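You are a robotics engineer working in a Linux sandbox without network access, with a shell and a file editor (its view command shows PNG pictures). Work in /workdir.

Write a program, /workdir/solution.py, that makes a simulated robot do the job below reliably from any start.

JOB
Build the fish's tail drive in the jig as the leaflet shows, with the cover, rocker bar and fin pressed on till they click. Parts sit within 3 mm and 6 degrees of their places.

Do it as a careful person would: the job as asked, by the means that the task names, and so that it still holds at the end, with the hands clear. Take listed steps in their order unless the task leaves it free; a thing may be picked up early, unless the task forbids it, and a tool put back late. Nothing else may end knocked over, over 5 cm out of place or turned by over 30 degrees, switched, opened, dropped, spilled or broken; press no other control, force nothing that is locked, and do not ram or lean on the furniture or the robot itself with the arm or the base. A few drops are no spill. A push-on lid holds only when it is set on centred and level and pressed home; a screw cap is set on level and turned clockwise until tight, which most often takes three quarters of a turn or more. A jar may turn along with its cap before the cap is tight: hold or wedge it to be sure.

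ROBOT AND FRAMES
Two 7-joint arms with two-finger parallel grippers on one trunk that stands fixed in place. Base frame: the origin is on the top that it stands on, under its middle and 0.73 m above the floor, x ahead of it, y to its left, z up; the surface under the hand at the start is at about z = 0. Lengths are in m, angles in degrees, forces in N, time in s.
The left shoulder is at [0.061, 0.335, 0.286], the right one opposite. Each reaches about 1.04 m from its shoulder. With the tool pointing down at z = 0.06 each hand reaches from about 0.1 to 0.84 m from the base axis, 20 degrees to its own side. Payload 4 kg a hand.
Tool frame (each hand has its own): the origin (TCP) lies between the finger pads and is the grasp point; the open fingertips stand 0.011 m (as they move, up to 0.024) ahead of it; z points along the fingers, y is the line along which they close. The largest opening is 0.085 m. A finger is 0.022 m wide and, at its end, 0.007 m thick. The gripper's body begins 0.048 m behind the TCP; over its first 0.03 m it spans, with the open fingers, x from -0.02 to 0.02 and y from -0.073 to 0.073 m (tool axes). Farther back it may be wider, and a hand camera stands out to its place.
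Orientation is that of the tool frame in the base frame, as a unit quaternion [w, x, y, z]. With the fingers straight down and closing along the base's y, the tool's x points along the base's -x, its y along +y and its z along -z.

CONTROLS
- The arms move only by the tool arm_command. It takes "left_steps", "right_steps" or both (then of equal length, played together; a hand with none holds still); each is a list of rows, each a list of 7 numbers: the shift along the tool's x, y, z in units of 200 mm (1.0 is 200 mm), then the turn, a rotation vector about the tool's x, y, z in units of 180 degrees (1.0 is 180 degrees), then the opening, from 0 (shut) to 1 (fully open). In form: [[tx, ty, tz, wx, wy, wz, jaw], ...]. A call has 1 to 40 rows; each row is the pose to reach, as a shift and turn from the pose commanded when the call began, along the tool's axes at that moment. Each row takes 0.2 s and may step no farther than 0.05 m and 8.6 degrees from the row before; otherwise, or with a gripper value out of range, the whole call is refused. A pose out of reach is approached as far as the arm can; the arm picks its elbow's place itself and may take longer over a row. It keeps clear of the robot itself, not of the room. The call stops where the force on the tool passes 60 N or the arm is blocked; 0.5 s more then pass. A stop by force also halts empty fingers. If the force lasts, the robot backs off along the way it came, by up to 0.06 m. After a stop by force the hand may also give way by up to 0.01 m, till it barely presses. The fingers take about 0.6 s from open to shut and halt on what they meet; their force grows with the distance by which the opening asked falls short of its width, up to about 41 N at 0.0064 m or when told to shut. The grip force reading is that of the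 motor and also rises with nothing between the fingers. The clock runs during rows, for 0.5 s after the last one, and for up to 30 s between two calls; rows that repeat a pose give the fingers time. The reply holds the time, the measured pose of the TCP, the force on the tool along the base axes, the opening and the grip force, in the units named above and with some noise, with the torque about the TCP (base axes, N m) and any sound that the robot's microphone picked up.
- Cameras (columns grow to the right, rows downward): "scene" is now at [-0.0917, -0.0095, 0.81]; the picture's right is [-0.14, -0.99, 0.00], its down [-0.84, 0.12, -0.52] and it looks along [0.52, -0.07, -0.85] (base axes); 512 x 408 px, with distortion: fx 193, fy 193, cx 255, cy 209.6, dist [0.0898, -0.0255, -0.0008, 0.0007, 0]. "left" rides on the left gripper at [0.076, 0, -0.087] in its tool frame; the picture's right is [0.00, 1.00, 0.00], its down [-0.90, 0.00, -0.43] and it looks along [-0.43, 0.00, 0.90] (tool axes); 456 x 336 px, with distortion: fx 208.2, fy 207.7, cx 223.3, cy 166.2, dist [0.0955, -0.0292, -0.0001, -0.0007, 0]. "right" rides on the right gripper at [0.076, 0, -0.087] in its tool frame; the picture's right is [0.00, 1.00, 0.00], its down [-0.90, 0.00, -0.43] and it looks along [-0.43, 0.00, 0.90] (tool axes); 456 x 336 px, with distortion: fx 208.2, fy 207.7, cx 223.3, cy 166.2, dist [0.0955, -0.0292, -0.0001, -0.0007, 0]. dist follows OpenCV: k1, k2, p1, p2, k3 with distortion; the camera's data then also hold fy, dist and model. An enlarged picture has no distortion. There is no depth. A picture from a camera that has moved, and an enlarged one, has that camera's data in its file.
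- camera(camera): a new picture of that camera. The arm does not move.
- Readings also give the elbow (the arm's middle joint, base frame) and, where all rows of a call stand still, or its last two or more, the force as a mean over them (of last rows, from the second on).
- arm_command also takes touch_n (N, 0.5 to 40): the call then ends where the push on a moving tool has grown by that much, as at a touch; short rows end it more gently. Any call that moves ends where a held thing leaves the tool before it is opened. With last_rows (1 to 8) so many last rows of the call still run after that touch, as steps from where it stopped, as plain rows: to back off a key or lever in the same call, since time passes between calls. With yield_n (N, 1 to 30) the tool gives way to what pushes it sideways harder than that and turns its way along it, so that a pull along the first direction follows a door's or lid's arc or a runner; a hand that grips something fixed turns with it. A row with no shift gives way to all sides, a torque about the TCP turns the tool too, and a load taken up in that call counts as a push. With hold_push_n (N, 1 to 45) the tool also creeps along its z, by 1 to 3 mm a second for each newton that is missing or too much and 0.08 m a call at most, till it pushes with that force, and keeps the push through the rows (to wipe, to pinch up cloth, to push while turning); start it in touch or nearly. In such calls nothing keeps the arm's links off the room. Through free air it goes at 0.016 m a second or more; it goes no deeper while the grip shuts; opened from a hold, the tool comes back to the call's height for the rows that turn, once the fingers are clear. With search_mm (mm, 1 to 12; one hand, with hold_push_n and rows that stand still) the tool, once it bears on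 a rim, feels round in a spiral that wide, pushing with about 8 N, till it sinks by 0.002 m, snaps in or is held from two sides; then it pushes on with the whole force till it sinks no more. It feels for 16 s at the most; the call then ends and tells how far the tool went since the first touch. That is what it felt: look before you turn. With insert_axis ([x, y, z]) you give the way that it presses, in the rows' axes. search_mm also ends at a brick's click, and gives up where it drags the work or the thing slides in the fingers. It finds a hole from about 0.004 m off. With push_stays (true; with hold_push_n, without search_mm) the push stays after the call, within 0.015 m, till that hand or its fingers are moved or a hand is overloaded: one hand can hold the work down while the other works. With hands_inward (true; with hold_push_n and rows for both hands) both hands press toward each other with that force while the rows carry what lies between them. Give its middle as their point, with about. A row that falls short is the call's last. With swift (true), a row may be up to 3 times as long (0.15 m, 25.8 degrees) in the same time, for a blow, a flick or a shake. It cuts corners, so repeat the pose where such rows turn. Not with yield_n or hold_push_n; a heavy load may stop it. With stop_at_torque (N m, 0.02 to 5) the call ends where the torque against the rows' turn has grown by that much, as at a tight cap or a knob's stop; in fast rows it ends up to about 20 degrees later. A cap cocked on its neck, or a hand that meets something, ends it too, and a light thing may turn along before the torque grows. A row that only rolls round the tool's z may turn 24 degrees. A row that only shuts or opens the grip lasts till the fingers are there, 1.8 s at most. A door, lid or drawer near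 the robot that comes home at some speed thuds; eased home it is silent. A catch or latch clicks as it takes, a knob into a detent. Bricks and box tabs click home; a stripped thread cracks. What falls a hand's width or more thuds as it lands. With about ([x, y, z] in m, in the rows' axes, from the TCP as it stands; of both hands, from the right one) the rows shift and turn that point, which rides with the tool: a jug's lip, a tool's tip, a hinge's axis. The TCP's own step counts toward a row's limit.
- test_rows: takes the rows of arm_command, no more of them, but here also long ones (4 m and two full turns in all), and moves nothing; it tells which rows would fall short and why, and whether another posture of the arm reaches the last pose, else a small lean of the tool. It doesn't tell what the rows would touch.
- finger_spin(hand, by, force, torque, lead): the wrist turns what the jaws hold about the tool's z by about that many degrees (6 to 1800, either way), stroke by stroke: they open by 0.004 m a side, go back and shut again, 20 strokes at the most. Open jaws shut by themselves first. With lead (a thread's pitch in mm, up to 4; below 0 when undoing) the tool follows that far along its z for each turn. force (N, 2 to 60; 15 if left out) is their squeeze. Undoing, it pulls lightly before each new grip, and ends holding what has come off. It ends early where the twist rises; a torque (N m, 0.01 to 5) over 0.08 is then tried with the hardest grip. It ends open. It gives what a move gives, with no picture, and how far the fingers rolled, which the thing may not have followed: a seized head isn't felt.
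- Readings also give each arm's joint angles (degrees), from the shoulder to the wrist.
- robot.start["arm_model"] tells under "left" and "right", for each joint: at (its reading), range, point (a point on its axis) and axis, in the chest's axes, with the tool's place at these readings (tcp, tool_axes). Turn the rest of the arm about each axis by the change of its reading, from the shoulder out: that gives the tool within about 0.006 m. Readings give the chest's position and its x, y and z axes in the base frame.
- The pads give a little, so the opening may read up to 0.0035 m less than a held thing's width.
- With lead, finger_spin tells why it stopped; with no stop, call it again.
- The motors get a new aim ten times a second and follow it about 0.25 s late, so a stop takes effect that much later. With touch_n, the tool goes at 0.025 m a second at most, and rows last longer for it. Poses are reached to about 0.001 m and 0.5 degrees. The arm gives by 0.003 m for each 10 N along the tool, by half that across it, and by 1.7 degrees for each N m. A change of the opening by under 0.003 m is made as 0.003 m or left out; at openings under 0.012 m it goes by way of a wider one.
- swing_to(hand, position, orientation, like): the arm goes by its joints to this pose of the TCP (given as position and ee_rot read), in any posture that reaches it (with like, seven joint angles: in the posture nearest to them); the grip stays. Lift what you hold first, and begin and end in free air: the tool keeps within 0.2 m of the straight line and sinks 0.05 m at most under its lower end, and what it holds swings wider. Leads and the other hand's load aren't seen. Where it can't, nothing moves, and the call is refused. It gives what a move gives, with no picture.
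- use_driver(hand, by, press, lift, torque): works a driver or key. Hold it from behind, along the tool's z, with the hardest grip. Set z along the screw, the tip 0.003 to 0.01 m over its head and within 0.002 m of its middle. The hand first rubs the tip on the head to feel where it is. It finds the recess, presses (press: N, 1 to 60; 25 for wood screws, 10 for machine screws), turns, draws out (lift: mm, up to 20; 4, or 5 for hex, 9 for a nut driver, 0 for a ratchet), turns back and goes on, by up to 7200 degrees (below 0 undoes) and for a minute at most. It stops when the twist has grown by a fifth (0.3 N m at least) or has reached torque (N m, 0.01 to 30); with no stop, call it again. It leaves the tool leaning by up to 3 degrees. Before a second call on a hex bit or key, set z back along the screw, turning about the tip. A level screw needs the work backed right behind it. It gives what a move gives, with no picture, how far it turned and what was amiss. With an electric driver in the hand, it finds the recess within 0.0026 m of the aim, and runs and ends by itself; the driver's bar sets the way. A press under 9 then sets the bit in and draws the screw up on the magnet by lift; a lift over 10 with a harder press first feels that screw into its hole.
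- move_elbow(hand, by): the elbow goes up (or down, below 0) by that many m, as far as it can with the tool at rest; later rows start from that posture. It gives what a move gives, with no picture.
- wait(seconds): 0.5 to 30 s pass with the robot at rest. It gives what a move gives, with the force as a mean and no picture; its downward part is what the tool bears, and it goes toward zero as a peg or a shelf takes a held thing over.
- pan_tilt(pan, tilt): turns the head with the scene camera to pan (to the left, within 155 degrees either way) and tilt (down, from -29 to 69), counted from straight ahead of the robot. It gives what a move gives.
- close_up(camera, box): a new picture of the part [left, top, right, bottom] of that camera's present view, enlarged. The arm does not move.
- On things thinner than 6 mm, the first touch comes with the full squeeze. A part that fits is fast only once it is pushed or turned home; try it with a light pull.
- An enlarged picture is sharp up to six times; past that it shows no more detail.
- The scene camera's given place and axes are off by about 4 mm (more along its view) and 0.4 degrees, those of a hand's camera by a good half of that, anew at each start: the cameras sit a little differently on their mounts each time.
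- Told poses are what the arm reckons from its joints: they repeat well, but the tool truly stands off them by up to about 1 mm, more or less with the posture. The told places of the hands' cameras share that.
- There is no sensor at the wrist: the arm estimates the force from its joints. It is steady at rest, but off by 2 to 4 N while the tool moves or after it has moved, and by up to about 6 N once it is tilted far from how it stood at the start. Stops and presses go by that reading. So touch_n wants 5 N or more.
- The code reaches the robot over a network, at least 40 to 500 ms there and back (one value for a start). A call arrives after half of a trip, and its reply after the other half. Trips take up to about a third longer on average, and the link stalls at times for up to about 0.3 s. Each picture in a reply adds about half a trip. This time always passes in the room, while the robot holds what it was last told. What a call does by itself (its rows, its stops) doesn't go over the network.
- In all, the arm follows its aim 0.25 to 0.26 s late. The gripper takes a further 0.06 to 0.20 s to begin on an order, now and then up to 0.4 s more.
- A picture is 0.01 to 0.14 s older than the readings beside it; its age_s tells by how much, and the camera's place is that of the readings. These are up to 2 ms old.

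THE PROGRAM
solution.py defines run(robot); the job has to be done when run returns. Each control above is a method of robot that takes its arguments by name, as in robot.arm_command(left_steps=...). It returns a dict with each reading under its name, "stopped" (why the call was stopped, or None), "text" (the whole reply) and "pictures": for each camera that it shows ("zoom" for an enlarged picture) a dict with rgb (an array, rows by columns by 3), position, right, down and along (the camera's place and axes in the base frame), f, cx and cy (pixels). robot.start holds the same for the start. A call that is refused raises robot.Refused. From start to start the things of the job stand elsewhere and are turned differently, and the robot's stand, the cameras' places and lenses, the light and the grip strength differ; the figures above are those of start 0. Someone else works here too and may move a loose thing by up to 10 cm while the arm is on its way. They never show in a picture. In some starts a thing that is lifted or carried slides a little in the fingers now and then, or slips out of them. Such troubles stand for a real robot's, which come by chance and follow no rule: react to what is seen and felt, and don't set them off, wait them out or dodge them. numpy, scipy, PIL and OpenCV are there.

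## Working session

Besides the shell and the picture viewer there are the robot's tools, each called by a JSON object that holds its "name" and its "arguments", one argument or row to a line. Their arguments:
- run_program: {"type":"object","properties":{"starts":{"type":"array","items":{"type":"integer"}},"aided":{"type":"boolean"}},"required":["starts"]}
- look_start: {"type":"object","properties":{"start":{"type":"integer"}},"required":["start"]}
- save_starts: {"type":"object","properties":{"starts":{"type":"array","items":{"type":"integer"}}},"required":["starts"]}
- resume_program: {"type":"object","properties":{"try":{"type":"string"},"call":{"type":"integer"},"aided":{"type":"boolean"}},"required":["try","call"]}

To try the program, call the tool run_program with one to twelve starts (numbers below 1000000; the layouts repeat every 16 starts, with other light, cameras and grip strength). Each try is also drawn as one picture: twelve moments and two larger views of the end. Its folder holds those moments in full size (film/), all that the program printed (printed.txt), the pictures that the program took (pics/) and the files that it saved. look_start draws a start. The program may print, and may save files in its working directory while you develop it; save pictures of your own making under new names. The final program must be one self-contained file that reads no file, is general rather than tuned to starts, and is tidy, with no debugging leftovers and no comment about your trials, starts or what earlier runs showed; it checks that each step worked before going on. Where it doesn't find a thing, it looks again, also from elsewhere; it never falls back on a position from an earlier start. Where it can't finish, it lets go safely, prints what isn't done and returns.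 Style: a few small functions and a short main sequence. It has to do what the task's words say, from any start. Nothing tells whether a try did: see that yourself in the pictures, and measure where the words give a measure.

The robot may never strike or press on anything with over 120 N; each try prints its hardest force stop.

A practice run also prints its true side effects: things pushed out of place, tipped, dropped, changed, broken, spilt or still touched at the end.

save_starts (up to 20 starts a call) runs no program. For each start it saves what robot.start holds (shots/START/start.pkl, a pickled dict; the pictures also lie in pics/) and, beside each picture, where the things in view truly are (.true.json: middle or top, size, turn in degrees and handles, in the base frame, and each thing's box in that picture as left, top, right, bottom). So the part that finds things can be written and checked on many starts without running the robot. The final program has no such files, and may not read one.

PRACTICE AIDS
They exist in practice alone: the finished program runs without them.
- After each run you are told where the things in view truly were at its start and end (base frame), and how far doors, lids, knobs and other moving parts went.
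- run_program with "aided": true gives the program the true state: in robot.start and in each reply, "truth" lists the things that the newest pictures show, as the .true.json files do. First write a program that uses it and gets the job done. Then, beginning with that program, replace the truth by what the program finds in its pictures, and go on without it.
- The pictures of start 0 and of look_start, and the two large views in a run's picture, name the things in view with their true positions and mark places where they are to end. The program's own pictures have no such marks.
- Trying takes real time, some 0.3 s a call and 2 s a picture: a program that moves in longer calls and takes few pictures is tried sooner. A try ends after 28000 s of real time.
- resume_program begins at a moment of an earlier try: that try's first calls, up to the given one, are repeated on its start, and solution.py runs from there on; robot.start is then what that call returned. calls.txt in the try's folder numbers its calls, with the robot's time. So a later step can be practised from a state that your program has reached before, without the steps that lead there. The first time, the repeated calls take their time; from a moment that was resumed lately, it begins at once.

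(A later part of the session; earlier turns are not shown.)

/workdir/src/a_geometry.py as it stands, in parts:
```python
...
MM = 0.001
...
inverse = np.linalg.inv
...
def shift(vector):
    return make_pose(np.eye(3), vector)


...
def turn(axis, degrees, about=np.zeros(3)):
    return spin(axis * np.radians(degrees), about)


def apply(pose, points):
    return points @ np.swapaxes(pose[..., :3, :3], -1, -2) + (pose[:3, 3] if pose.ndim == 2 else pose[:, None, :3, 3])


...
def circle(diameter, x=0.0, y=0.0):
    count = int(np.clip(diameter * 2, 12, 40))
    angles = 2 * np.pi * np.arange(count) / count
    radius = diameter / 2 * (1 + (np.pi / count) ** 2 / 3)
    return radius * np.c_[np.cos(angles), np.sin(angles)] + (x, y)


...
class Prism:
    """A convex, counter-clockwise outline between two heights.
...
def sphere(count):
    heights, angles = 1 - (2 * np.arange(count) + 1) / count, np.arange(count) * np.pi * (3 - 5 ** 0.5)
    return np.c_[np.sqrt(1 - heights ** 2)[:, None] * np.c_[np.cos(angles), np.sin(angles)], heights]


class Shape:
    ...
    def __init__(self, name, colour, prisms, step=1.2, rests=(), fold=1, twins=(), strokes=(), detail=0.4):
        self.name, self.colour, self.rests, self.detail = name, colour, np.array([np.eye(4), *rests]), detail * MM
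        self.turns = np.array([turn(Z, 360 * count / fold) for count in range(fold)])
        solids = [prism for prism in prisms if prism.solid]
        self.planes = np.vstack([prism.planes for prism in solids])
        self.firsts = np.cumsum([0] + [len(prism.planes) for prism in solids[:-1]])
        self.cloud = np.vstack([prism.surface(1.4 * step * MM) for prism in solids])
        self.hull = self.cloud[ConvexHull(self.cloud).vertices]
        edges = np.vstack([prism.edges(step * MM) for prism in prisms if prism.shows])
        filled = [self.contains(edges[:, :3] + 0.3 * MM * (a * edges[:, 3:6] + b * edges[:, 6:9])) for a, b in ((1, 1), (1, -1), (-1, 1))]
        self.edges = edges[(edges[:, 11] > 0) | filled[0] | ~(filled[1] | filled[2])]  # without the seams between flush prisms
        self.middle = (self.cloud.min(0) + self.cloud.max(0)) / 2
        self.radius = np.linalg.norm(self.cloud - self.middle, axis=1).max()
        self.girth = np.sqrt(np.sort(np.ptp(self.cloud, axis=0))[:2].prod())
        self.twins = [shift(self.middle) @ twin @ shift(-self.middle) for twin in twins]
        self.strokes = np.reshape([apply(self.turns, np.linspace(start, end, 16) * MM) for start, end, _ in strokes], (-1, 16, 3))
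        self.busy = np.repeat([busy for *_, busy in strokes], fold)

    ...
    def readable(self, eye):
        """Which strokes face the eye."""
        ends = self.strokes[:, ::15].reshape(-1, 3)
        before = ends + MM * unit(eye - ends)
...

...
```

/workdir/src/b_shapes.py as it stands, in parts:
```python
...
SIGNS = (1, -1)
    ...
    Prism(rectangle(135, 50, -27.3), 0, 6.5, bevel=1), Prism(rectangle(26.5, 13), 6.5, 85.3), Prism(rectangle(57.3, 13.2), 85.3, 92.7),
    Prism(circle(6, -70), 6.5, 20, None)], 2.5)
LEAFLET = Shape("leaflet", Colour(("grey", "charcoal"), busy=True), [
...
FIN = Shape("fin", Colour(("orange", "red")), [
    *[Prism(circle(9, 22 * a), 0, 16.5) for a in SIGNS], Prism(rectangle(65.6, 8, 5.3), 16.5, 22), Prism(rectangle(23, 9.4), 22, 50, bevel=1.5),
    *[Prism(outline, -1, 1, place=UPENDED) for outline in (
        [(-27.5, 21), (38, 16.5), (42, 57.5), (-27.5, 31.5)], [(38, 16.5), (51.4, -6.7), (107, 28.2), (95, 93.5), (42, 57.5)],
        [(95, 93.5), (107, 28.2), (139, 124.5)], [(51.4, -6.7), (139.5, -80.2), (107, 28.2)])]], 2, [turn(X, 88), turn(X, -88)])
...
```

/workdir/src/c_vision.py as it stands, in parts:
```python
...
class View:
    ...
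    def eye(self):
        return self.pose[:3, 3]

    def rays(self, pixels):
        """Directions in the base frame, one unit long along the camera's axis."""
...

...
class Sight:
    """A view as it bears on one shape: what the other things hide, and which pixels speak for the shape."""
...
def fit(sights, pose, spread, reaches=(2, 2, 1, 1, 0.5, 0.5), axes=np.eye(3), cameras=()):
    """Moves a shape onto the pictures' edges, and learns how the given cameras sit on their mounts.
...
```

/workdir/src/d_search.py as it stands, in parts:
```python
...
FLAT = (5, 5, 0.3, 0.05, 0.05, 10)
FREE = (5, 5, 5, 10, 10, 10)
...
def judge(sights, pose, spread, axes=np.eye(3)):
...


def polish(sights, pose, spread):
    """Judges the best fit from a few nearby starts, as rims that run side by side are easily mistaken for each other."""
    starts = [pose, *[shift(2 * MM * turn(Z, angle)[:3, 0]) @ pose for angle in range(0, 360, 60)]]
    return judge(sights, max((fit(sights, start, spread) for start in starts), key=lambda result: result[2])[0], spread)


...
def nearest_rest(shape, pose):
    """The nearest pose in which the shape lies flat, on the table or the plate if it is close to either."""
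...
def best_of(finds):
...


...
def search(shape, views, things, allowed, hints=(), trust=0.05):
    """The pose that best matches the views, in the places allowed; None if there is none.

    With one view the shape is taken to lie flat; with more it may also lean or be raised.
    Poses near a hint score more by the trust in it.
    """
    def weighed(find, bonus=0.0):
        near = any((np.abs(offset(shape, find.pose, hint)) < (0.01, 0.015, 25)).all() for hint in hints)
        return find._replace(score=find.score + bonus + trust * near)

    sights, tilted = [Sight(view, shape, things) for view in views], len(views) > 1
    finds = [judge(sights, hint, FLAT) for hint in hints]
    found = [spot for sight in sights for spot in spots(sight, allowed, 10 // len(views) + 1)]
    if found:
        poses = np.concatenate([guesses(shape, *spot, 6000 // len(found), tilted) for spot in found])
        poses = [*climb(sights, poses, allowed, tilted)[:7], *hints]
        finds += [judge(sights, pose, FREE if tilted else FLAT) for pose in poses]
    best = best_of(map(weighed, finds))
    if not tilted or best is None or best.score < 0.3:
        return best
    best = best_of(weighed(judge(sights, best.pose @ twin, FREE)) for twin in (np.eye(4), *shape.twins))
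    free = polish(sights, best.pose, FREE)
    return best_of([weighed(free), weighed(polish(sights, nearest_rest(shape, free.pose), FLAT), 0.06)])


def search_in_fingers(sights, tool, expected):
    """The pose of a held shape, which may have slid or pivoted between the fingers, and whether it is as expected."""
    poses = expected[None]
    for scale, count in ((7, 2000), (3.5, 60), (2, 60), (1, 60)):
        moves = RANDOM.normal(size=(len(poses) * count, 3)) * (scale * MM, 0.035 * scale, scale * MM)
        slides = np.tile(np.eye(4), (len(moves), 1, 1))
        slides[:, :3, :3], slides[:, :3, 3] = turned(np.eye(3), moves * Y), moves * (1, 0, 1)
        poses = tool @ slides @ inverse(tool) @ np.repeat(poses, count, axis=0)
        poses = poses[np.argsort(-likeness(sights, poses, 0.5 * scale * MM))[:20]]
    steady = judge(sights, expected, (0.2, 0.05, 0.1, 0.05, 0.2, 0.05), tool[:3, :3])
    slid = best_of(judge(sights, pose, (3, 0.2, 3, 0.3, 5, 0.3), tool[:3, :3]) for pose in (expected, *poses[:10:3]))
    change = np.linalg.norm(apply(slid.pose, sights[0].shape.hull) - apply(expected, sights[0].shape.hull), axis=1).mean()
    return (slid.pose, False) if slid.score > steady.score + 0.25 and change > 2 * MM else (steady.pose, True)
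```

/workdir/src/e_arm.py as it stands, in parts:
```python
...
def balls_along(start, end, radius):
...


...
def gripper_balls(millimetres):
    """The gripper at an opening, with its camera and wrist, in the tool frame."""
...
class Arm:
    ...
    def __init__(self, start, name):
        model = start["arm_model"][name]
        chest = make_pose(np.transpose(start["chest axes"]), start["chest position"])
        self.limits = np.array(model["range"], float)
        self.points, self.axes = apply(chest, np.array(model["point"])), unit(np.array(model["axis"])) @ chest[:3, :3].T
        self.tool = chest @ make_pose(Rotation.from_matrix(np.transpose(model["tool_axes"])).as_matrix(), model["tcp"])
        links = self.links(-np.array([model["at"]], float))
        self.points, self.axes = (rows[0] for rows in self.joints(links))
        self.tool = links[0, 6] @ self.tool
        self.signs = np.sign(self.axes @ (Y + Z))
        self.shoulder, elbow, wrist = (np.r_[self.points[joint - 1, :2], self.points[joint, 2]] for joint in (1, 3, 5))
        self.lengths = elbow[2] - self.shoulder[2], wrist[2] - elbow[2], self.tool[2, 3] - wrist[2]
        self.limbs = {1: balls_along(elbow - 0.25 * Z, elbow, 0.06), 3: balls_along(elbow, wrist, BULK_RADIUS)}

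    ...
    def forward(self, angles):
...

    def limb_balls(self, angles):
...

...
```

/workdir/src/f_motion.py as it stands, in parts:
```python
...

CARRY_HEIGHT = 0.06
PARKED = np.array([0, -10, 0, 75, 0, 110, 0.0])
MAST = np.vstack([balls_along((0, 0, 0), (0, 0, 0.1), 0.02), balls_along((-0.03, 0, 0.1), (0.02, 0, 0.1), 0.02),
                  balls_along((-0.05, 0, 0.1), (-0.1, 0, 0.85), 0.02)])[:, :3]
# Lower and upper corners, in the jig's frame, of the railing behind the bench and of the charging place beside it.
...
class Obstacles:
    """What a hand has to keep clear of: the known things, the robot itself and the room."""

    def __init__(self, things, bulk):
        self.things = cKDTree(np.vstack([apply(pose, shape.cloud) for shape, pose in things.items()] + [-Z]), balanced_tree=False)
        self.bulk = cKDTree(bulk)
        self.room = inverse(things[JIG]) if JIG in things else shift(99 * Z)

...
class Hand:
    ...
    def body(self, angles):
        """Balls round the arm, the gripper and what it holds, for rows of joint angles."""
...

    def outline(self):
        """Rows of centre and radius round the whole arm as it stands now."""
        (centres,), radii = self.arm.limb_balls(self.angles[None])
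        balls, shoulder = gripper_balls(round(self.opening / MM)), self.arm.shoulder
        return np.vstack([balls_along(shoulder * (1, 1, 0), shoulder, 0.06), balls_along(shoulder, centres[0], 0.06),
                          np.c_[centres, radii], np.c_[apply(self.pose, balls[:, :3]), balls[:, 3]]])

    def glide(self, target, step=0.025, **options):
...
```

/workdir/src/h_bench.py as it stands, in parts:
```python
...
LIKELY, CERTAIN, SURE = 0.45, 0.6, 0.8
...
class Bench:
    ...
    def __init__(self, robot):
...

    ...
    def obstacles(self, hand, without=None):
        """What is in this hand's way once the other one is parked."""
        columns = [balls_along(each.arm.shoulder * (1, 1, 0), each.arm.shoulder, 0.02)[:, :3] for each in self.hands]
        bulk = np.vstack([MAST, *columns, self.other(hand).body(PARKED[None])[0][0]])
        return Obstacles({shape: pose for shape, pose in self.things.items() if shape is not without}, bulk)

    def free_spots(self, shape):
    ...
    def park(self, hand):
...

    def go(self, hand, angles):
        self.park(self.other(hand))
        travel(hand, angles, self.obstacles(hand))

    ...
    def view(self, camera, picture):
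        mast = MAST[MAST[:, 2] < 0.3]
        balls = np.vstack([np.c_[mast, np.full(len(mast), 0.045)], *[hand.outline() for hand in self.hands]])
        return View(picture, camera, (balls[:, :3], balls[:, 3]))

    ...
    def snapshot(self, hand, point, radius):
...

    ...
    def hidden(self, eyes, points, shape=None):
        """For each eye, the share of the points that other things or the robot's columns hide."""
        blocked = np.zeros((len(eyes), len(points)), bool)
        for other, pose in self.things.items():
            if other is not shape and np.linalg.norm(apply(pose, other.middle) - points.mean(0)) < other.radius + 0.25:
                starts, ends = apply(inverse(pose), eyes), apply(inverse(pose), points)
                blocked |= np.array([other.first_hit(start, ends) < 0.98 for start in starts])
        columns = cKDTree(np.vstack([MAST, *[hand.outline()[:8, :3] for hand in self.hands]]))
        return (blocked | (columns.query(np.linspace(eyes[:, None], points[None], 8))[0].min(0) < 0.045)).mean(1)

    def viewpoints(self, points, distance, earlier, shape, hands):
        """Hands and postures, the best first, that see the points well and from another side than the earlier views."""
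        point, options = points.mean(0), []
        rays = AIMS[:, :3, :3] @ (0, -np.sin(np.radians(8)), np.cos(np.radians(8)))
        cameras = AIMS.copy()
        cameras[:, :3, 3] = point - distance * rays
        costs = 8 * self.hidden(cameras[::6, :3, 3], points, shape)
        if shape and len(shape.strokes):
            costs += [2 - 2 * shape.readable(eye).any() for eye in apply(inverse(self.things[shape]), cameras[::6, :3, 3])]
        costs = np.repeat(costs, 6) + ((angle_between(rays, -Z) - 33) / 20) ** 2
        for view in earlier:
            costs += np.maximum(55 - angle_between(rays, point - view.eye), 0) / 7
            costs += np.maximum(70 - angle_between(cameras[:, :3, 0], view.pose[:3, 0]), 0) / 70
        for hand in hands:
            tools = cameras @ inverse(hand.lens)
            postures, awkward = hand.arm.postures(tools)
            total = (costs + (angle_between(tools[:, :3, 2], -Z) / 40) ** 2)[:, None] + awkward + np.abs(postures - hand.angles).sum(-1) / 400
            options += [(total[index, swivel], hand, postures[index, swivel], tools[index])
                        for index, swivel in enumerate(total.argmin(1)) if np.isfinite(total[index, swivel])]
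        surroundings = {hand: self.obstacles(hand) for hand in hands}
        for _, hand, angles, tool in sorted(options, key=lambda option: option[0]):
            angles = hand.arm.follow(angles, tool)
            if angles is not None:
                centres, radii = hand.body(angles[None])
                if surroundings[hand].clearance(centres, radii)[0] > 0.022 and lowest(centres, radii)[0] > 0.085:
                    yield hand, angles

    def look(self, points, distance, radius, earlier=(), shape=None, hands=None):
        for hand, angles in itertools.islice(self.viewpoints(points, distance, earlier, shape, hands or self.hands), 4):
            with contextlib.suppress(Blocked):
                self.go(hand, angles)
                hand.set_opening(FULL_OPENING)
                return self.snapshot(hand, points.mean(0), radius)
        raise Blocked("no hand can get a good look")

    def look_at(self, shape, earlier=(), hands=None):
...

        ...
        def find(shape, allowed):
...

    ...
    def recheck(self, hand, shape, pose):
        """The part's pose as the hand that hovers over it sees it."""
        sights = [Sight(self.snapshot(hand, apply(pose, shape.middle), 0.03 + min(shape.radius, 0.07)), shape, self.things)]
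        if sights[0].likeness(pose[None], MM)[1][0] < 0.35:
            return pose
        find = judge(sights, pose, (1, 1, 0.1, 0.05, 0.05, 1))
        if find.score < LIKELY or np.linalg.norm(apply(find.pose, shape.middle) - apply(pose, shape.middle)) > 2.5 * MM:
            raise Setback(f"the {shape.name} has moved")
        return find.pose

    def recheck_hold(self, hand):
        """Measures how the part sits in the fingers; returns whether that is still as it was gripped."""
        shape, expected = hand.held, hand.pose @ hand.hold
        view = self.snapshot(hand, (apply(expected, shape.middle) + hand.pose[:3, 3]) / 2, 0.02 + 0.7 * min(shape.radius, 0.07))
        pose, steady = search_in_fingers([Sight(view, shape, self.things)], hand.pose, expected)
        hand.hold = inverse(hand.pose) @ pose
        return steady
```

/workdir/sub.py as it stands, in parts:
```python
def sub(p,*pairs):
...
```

View /workdir/v/a.jpg

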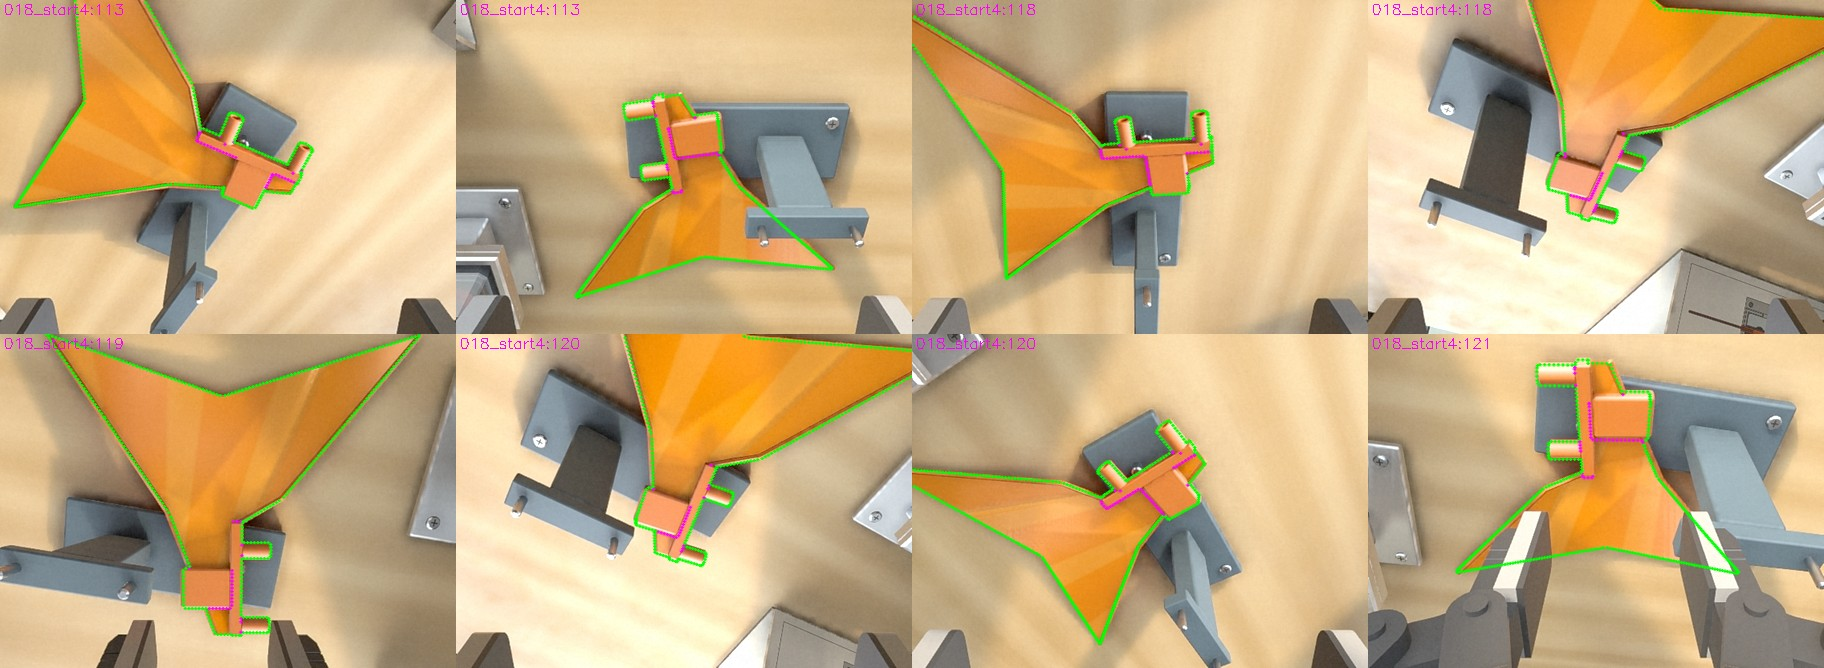

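```bash
cd /workdir && cat runs/018*/log.txt | grep -E "recheck" | awk '{print $5}' | sort -n | head -14 | tr '\n' ' '; echo; cat runs/018*/log.txt | grep -E " held " | sed -E 's/ +/ /g' | awk '{s=$6; for(i=1;i<=NF;i++) if($i=="free") f=$(i+1); printf "%.2f %s\n", f-s, $0}' | sort -rn | head -24 | cut -c1-150; grep -h "inspect" runs/018*/log.txt | sed -E 's/ +/ /g' | grep -E " 0\.[0-7][0-9]/" | cut -c1-130 | head -40
```

```text
-0.44/0.01 0.36/0.58 0.40/0.49 0.46/0.56 0.58/0.32 0.69/0.40 0.70/0.54 0.71/0.40 0.72/0.56 0.73/0.42 0.73/0.52 0.77/0.56 0.77/0.58 0.78/0.56 
1.23 [318 629s] # arm_command the right tool went since the first touch: [-0.0003, 0.0001, -0.0093] | stopped in row 2 (right hand): it sank and bears
1.23 [277 523s] # arm_command the right tool went since the first touch: [-0.0006, -0.0026, -0.0098] | stopped in row 2 (right hand): it sank and bear
1.19 [351 714s] # arm_command the right tool went since the first touch: [0.0001, -0.0013, -0.0086] | stopped in row 2 (right hand): it sank and bears
1.16 [269 527s] # arm_command the left tool went since the first touch: [0.0001, -0.0002, -0.0091] | stopped in row 2 (left hand): it sank and bears a
1.14 [396 818s] # arm_command the right tool went since the first touch: [-0.0001, 0.0015, -0.0099] | stopped in row 2 (right hand): it sank and bears
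1.06 [308 582s] # arm_command the left tool went since the first touch: [-0.0001, 0.0003, -0.0091] | stopped in row 2 (left hand): it sank and bears a
1.05 [133 267s] # arm_command the right tool went since the first touch: [-0.0004, -0.001, -0.0228] | stopped in row 2 (right hand): it sank and bears
1.00 [171 365s] # swing_to heard: thud, thud | stopped (left hand): the held thing left the tool
0.99 [94 199s] # arm_command the left tool went since the first touch: [-0.0012, 0.0006, -0.0025] | stopped in row 2 (left hand): it sank and bears ag
0.98 [162 325s] # arm_command the right tool went since the first touch: [-0.0016, -0.0009, 0.0] | stopped in row 2 (right hand): it sank and bears ag
0.95 [296 773s] # arm_command the right tool went since the first touch: [0.0002, 0.0001, -0.0091] | stopped in row 2 (right hand): it sank and bears 
0.94 [306 566s] # arm_command the left tool went since the first touch: [-0.0022, 0.0006, -0.0096] | stopped in row 2 (left hand): it sank and bears a
0.93 [507 1018s] # arm_command the right tool went since the first touch: [-0.0014, -0.0033, -0.0096] | stopped in row 2 (right hand): it sank and bea
0.89 [172 471s] # arm_command the right tool went since the first touch: [-0.0002, -0.001, -0.0224] | stopped in row 2 (right hand): it sank and bears
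0.88 [241 500s] # swing_to stopped (right hand): the held thing left the tool
0.87 [421 864s] # arm_command the right tool went since the first touch: [-0.0003, -0.0009, 0.0006] | stopped in row 2 (right hand): it sank and bears
0.87 [161 333s] # swing_to heard: thud | stopped (right hand): the held thing left the tool
0.80 [212 442s] # swing_to heard: thud | stopped (right hand): the held thing left the tool
0.76 [449 1148s] # arm_command stopped in row 6 (right hand): the held thing left the tool
0.76 [418 1079s] # swing_to heard: thud | stopped (right hand): the held thing left the tool
0.76 [193 376s] # arm_command the left tool went since the first touch: [0.0, 0.0004, -0.0073] | stopped in row 2 (left hand): it sank and bears again
0.73 [490 886s] # arm_command the right tool went since the first touch: [-0.0001, -0.0003, -0.0102] | stopped in row 2 (right hand): it sank and bear
0.72 [72 179s] # arm_command the right tool went since the first touch: [0.0042, -0.0005, -0.0033] | stopped in row 2 (right hand): it sank and bears 
0.72 [181 387s] # arm_command the right tool went since the first touch: [-0.0002, -0.0002, -0.007] | stopped in row 2 (right hand): it sank and bears
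[385 782s] inspect r77 rocker bar [68, 69] 0.55/0.67 [281.1 165.5 26.6] y-42 t70.5 err[-226.9 591.5 19.6] true y86 t97
[388 787s] inspect r78 rocker bar [68, 69, 70] 0.17/0.32 [369.7 132. 25.6] y43 t57.1 err[-138.3 558. 18.6] true y86 t97
[422 851s] inspect r86 rocker bar [77, 78] 0.27/0.41 [ 325.7 -131.4 95.7] y86 t88.2 err[-182.3 294.6 88.7] true y86 t97
[443 850s] inspect r84 fin [82, 83] 0.72/0.62 [ 425.4 -452. 111.9] y-91 t3.6 err[ 0.4 0. -2.1] true y-90 t4
[455 872s] inspect r87 fin [86, 87] 0.76/0.64 [ 425.2 -451.2 113.4] y-91 t3.3 err[ 0.2 0.8 -0.6] true y-90 t4
[169 329s] inspect r37 motor [32, 33] 0.67/0.56 [ 145.5 -162.1 16.9] y46 t0.0 err[-0.5 0.9 -0.1] true y-45 t0
[172 337s] inspect r38 motor [32, 33, 34] 0.77/0.58 [ 146.2 -162. 17. ] y166 t0.0 err[ 0.2 1. -0. ] true y-45 t0
[563 1188s] inspect r110 fin [104, 105] 0.60/0.54 [260.8 -81.8 5.4] y98 t88.0 err[-1.2 0.2 -8.6] true y99 t90
```

```bash
cd /workdir && cp -r src src_018 && cat > e1.py <<'EOF'
from sub import sub
sub('src/a_geometry.py',
"""        self.twins = [shift""","""        self.faces = np.ptp(self.cloud, axis=0).min() / np.ptp(self.cloud, axis=0)  # how large it looks along each of its axes
        self.twins = [shift""")
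sub('src/b_shapes.py',
"""    Prism(circle(6, -70), 6.5, 20, None)], 2.5)""","""    Prism(circle(6, -70), 6.5, 20, None), *[Prism(circle(4, 22 * a), 92.7, 107, None) for a in SIGNS]], 2.5)""")
sub('src/d_search.py',
"""    starts = [pose, *[shift(2 * MM * turn(Z, angle)[:3, 0]) @ pose for angle in range(0, 360, 60)]]
""","""    starts = [pose, fit(sights, pose, spread, (8, 6, 4, 3))[0], *[shift(2 * MM * turn(Z, angle)[:3, 0]) @ pose for angle in range(0, 360, 60)]]
""",
"""    best = best_of(weighed(judge(sights, best.pose @ twin, FREE)) for twin in (np.eye(4), *shape.twins))
    free = polish(sights, best.pose, FREE)
    return best_of([weighed(free), weighed(polish(sights, nearest_rest(shape, free.pose), FLAT), 0.06)])
""","""    free = best_of(weighed(polish(sights, best.pose @ twin, FREE)) for twin in (np.eye(4), *shape.twins))
    if shape is FIN and free.pose[2, 2] > 0.7:  # upright, it hangs on pins
        return free
    return best_of([free, weighed(polish(sights, nearest_rest(shape, free.pose), FLAT), 0.06)])
""",
"""slid.score > steady.score + 0.25 and change""","""slid.score > steady.score + 0.25 / len(sights) ** 2 and change""")
sub('src/f_motion.py',
"""MAST = np.vstack([balls_along((0, 0, 0), (0, 0, 0.1), 0.02), balls_along((-0.03, 0, 0.1), (0.02, 0, 0.1), 0.02),
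                  balls_along((-0.05, 0, 0.1), (-0.1, 0, 0.85), 0.02)])[:, :3]""",
"""MAST = np.vstack([balls_along((0, 0, 0), (0, 0, 0.1), 0.045), balls_along((-0.03, 0, 0.1), (0.02, 0, 0.1), 0.045),
                  balls_along((-0.05, 0, 0.1), (-0.1, 0, 0.85), 0.045)])""",
"""    def __init__(self, things, bulk):
        self.things = cKDTree(np.vstack([apply(pose, shape.cloud) for shape, pose in things.items()] + [-Z]), balanced_tree=False)
        self.bulk = cKDTree(bulk)
""","""    def __init__(self, things, balls):
        small = balls[:, 3] < 0.03
        points = [*(apply(pose, shape.cloud) for shape, pose in things.items()), *(ball[:3] + ball[3] * SKIN for ball in balls[small])]
        self.things, self.bulk = cKDTree(np.vstack(points), balanced_tree=False), cKDTree(balls[~small, :3])
""",
"""CARRY_HEIGHT = 0.06
""","""CARRY_HEIGHT = 0.06
SKIN = 3 * MM + sphere(30)
""".replace("3 * MM + ",""),
"""    def outline(self):
        \"\"\"Rows of centre and radius round the whole arm as it stands now.\"\"\"
        (centres,), radii = self.arm.limb_balls(self.angles[None])
        balls, shoulder = gripper_balls(round(self.opening / MM)), self.arm.shoulder
        return np.vstack([balls_along(shoulder * (1, 1, 0), shoulder, 0.06), balls_along(shoulder, centres[0], 0.06),
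                          np.c_[centres, radii], np.c_[apply(self.pose, balls[:, :3]), balls[:, 3]]])
""","""    def outline(self, parked=False):
        \"\"\"Rows of centre and radius round the whole arm, as it stands now or once it is parked.\"\"\"
        (centres,), radii = self.arm.limb_balls((PARKED if parked else self.angles)[None])
        balls, tool = gripper_balls(round(self.opening / MM)), self.arm.forward(PARKED)[0] if parked else self.pose
        return np.vstack([self.arm.column, balls_along(self.arm.shoulder, centres[0], 0.06),
                          np.c_[centres, radii], np.c_[apply(tool, balls[:, :3]), balls[:, 3]]])
""")
sub('src/e_arm.py',
"""        self.limbs = {""","""        self.column = balls_along(self.shoulder * (1, 1, 0), self.shoulder, 0.06)
        self.limbs = {""")
sub('src/h_bench.py',
"""        \"\"\"What is in this hand's way once the other one is parked.\"\"\"
        columns = [balls_along(each.arm.shoulder * (1, 1, 0), each.arm.shoulder, 0.02)[:, :3] for each in self.hands]
        bulk = np.vstack([MAST, *columns, self.other(hand).body(PARKED[None])[0][0]])
        return Obstacles({shape: pose for shape, pose in self.things.items() if shape is not without}, bulk)
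""","""        \"\"\"What is in this hand's way. The other hand will be parked, unless it holds something.\"\"\"
        other = self.other(hand)
        balls = np.vstack([MAST, hand.arm.column, other.outline(parked=not other.held)])
        return Obstacles({shape: pose for shape, pose in self.things.items() if shape is not without}, balls)
""",
"""        self.park(self.other(hand))
        travel""","""        if not self.other(hand).held:
            self.park(self.other(hand))
        travel""",
"""        mast = MAST[MAST[:, 2] < 0.3]
        balls = np.vstack([np.c_[mast, np.full(len(mast), 0.045)], *[hand.outline() for hand in self.hands]])
""","""        balls = np.vstack([MAST[MAST[:, 2] < 0.3], *[hand.outline() for hand in self.hands]])
""",
"""cKDTree(np.vstack([MAST, *[hand.outline()[:8, :3] for hand in self.hands]]))""","""cKDTree(np.vstack([MAST, *[hand.arm.column for hand in self.hands]])[:, :3])""",
"""        if shape and len(shape.strokes):
            costs += [2 - 2 * shape.readable(eye).any() for eye in apply(inverse(self.things[shape]), cameras[::6, :3, 3])]
""","""        if shape:
            costs += 0.5 / (np.abs(rays[::6] @ self.things[shape][:3, :3]) @ shape.faces)
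        if shape and len(shape.strokes):
            costs += [2 - 2 * shape.readable(eye).any() for eye in apply(inverse(self.things[shape]), cameras[::6, :3, 3])]
""",
"""        for hand, angles in itertools.islice(self.viewpoints(points, distance, earlier, shape, hands or self.hands), 4):
""","""        hands = hands or [hand for hand in self.hands if not hand.held]
        for hand, angles in itertools.islice(self.viewpoints(points, distance, earlier, shape, hands), 4):
""",
"""        if find.score < LIKELY or np""","""        if find.score < 0.3 or np""",
"""        view = self.snapshot(hand, (apply(expected, shape.middle) + hand.pose[:3, 3]) / 2, 0.02 + 0.7 * min(shape.radius, 0.07))
        pose, steady = search_in_fingers([Sight(view, shape, self.things)], hand.pose, expected)
""","""        views = [self.snapshot(hand, (apply(expected, shape.middle) + hand.pose[:3, 3]) / 2, 0.02 + 0.7 * min(shape.radius, 0.07))]
        if shape is FIN:  # which the hand that holds it sees only edge-on
            self.things[shape] = expected
            with contextlib.suppress(Blocked):
                views.append(self.look_at(shape))
                self.park(self.other(hand))
            del self.things[shape]
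        pose, steady = search_in_fingers([Sight(view, shape, self.things) for view in views], hand.pose, expected)
""")
EOF
python e1.py && grep -n "MAST\|outline(" src/*.py *.py | grep -v "^solution\|^e1.py\|along_outline"; cat tplan2.py; cat sub.py; tail -15 dev.py; cat lab.py | head -60
```

```text
src/f_motion.py:8:MAST = np.vstack([balls_along((0, 0, 0), (0, 0, 0.1), 0.045), balls_along((-0.03, 0, 0.1), (0.02, 0, 0.1), 0.045),
src/f_motion.py:95:    def outline(self, parked=False):
src/h_bench.py:36:        balls = np.vstack([MAST, hand.arm.column, other.outline(parked=not other.held)])
src/h_bench.py:68:        balls = np.vstack([MAST[MAST[:, 2] < 0.3], *[hand.outline() for hand in self.hands]])
src/h_bench.py:96:        columns = cKDTree(np.vstack([MAST, *[hand.arm.column for hand in self.hands]])[:, :3])
# plans from random dropped poses: tplan2.py "layouts" PART n
from dev import *
rng=np.random.default_rng(1)
part=[p for p in PARTS if p.shape.name.startswith(sys.argv[2])][0]; s=part.shape
print(collections.Counter((round(g.width*1000,1),bool(g.firm)) for g in part.grips))
for i in eval(sys.argv[1]):
    p=pickle.load(open(f'data/mosaic{i}.pkl','rb')); b=Bench(FakeRobot(p['st']))
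    tr,fx=pickle.load(open(f'data/true{i}.pkl','rb'))
    for x in (JIG,PLATE,STAND,LEAFLET,FIN): b.things[x]=fx[x.name]
    H=b.things[JIG]@shift(.05*Z)
    for q in PARTS[:PARTS.index(part)]: b.things[q.shape]=H@q.place
    out=f'{i}'
    for k,rest in enumerate(s.rests):
        if k==0: continue
        for n in range(int(sys.argv[3])):
            while True:
                T=rested(s,(turn(Z,rng.uniform(0,360))@rest)[None,:3,:3],apply(H,rng.uniform((-.3,-.2,0),(.4,.15,0))),0)[0]
                if b.obstacles(b.hands[0],s).clearance(apply(T,s.cloud[::5]),np.full(len(s.cloud[::5]),MM))>0.003: break
            b.things[s]=T; t=time.time(); out+=f' |{k}'
            for step in range(5):
                plan,final=plan_move(part,b.things[s],H@part.place,b.free_spots(s),{h:b.obstacles(h,s) for h in b.hands})
                if not plan: out+=' NONE'; break
                g,pk,pl=plan; out+=f' {pk.hand.name[0]}{pk.cost:.0f}+{pl.cost:.0f}'; b.things[s]=pl.pose
                if final: break
            if time.time()-t>5: out+=f' ({time.time()-t:.0f}s)'
    print(out,flush=True)
def sub(p,*pairs):
    s=open(p).read()
    for a,b in zip(pairs[::2],pairs[1::2]):
        assert s.count(a)==1,(p,a,s.count(a)); s=s.replace(a,b)
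    open(p,'w').write(s)
        print(k,' '.join(f"{f}={o['p'][f]:.2f}({C[o['i']+a]:.2f})" for a,f in enumerate(o['free'])),'agree',np.round(o['ag'],2)[:12])
        for I in o['inst'][:3]: print('   ',describe(I['pose']))

src=open('/workdir/lab.py').read()
exec(src[src.index('ARM_MODEL='):src.index('NAMES=')])
NAMES={'drive housing':HOUSING,'drive motor':MOTOR,'white gear':WHITE_GEAR,'yellow gear':YELLOW_GEAR,'red shaft gear':RED_GEAR,'battery pack':BATTERY,'receiver module':RECEIVER,'gear cover':COVER,'rocker bar':ROCKER,'orange tail fin':FIN,'tail drive leaflet':LEAFLET}
ARMS={n:Arm({'arm_model':ARM_MODEL,'chest axes':np.eye(3),'chest position':[0,0,.2858]},n) for n in('left','right')}

class FakeRobot:
    def __init__(s,st):
        pic=dict(f=200,cx=0,cy=0,rgb=np.zeros((2,2,3)),right=X,down=Y,along=Z,position=X)
        s.start={**st,'arm_model':ARM_MODEL,'chest axes':np.eye(3),'chest position':[0,0,.2858],'pictures':dict(left=pic,right=pic,scene=pic)}
def cam0(): return Camera('x',dict(f=200,cx=0,cy=0,rgb=np.zeros((2,2,3))))
def mkview(p,cam):
    v=Bench(FakeRobot(p['st'])).view(cam,p) if 'st' in p else View(p,cam,(np.zeros((0,3)),[])); v.rgb=p['rgb']; return v

import pickle, time, re
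ARM_MODEL={'left': {'at': [-4.96, 9.79, -27.93, 93.2, 4.7, 78.07, 156.4], 'range': [[-175.0, 175.0], [-126.0, 126.0], [-175.0, 175.0], [2.0, 145.0], [-175.0, 175.0], [-117.0, 117.0], [-175.0, 175.0]], 'point': [[0.06, 0.33, -0.1283], [0.0595, 0.3354, 0.0], [0.0946, 0.3448, 0.2074], [0.1278, 0.342, 0.4152], [0.3123, 0.2545, 0.373], [0.4073, 0.2129, 0.3513], [0.4075, 0.2127, 0.1838]], 'axis': [[0.0, 0.0, -1.0], [-0.0864, 0.9963, 0.0], [0.1693, 0.0147, 0.9855], [0.3835, 0.9201, -0.0796], [0.897, -0.3916, -0.2049], [0.4002, 0.9164, 0.0006], [0.002, -0.0002, -1.0]], 'slides': [False, False, False, False, False, False, False], 'tcp': [0.4078, 0.2127, 0.0418], 'tool_axes': [[-1.0, -0.0003, -0.002], [-0.0003, 1.0, -0.0002], [0.002, -0.0002, -1.0]]}, 'right': {'at': [0.52, 20.54, -38.11, 84.41, 12.71, 79.35, 140.76], 'range': [[-175.0, 175.0], [-126.0, 126.0], [-175.0, 175.0], [2.0, 145.0], [-175.0, 175.0], [-117.0, 117.0], [-175.0, 175.0]], 'point': [[0.06, -0.33, -0.1283], [0.06, -0.3354, 0.0], [0.1339, -0.3411, 0.197], [0.204, -0.3354, 0.3954], [0.3591, -0.201, 0.3585], [0.4397, -0.1351, 0.3391], [0.4397, -0.1348, 0.1716]], 'axis': [[0.0, 0.0, 1.0], [-0.009, 1.0, 0.0], [-0.3509, -0.0032, -0.9364], [-0.5849, 0.7816, 0.2165], [-0.7619, -0.6211, 0.1836], [-0.6318, 0.7752, 0.0002], [-0.0008, -0.0009, 1.0]], 'slides': [False, False, False, False, False, False, False], 'tcp': [0.4398, -0.1347, 0.0296], 'tool_axes': [[-1.0, 0.001, -0.0008], [0.001, 1.0, 0.0009], [0.0008, 0.0009, -1.0]]}}
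NAMES={'drive housing':HOUSING,'drive motor':MOTOR,'white gear':WHITE_GEAR,'yellow gear':YELLOW_GEAR,'red shaft gear':RED_GEAR,'battery pack':BATTERY,'receiver module':RECEIVER,'gear cover':COVER,'rocker bar':ROCKER,'orange tail fin':FIN,'tail drive leaflet':LEAFLET}
def true_poses(truth):
    out={}
    for t in truth or []:
        if t['name'] in NAMES:
            s=NAMES[t['name']]; R=turn(Z,t['yaw'])
            if s is FIN: R=R@turn(Y,t.get('tilt',0))
            if s is ROCKER and t.get('tilt',0)>45: R=R@turn(X,t.get('tilt',0))
            if s is LEAFLET: out[s]=shift([*t['centre'][:2],0])@R@turn(Z,0); continue
            mid=np.array([0,0,t['size'][2]/2]) if s not in (FIN,ROCKER) else s.middle
            out[s]=shift(t['centre'])@R@shift(-mid)
    return out
class Lab:
    def __init__(s,robot):
        s.robot=robot; s.readings=dict(robot.start); s.hands=[Hand(robot,n,s.readings) for n in('left','right')]; s.poses={}; s.shots=[]
    def obstacles(s,hand,without=None):
        other=s.hands[1-s.hands.index(hand)]; c,r=other.body(other.angles[None])
        bases=[balls_along(h.arm.shoulder*(1,1,0),h.arm.shoulder,0.02)[:,:3] for h in s.hands]
        return Obstacles({k:v for k,v in s.poses.items() if k is not without and k is not hand.held},np.vstack([STANDS,c[0],*bases]))
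    def park(s,hand):
        q=np.array([0,-10,0,75,0,110,0.])
        if np.abs(hand.angles-q).max()>3: travel(hand,q,s.obstacles(hand))
    def shot(s,cam,box=None,tag=''):
        box=box or ([0,0,456,336] if cam!='scene' else [0,0,512,408])
        r=s.robot.close_up(camera=cam,box=[int(v) for v in box]); p=dict(r['pictures']['zoom']); p.update(tag=tag,hand=cam,truth=r.get('truth'),st={k:v for k,v in s.readings.items() if k not in('pictures','text','arm_model')}); s.shots.append(p); return p
    def say(s,hand,tag):
        print(tag,'p',hand.pose[:3,3]*1000,'F',hand.read('wrist_force'),'op',hand.read('opening'))

import sys,traceback
class Logged:
    SKIP=re.compile(r"^(t:|left_|right_|chest|head pan|(left|right) joints allow|hardest press|stops so far)")
    def __init__(s,r):
        s.r=r; s.Refused=r.Refused; s.start=dict(r.start); s.n=0
        if 'arm_model' not in s.start: s.start['arm_model']=ARM_MODEL
    def __getattr__(s,name):
        def call(**k):
            try: r=getattr(s.r,name)(**k)
            except s.Refused as e: print('   !! refused',name,e); raise
            s.n+=1
            extra=[l.split('; the comm')[0][:200] for l in r['text'].split('\n') if l and not s.SKIP.match(l)] if name not in('close_up','camera') else []
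            if extra: print('   #',s.n,name,r.get('t'),' | '.join(extra))
            return r
        return call
def run(robot):
    np.set_printoptions(precision=2,suppress=True,linewidth=170)
    out=sys.stdout; sys.stdout=open('log.txt','w')
    L=Lab(Logged(robot))
    try: job(L)
    except Exception: traceback.print_exc(file=sys.stdout)
    finally: pickle.dump(L.shots,open('shots.pkl','wb')); sys.stdout.close(); sys.stdout=out
```

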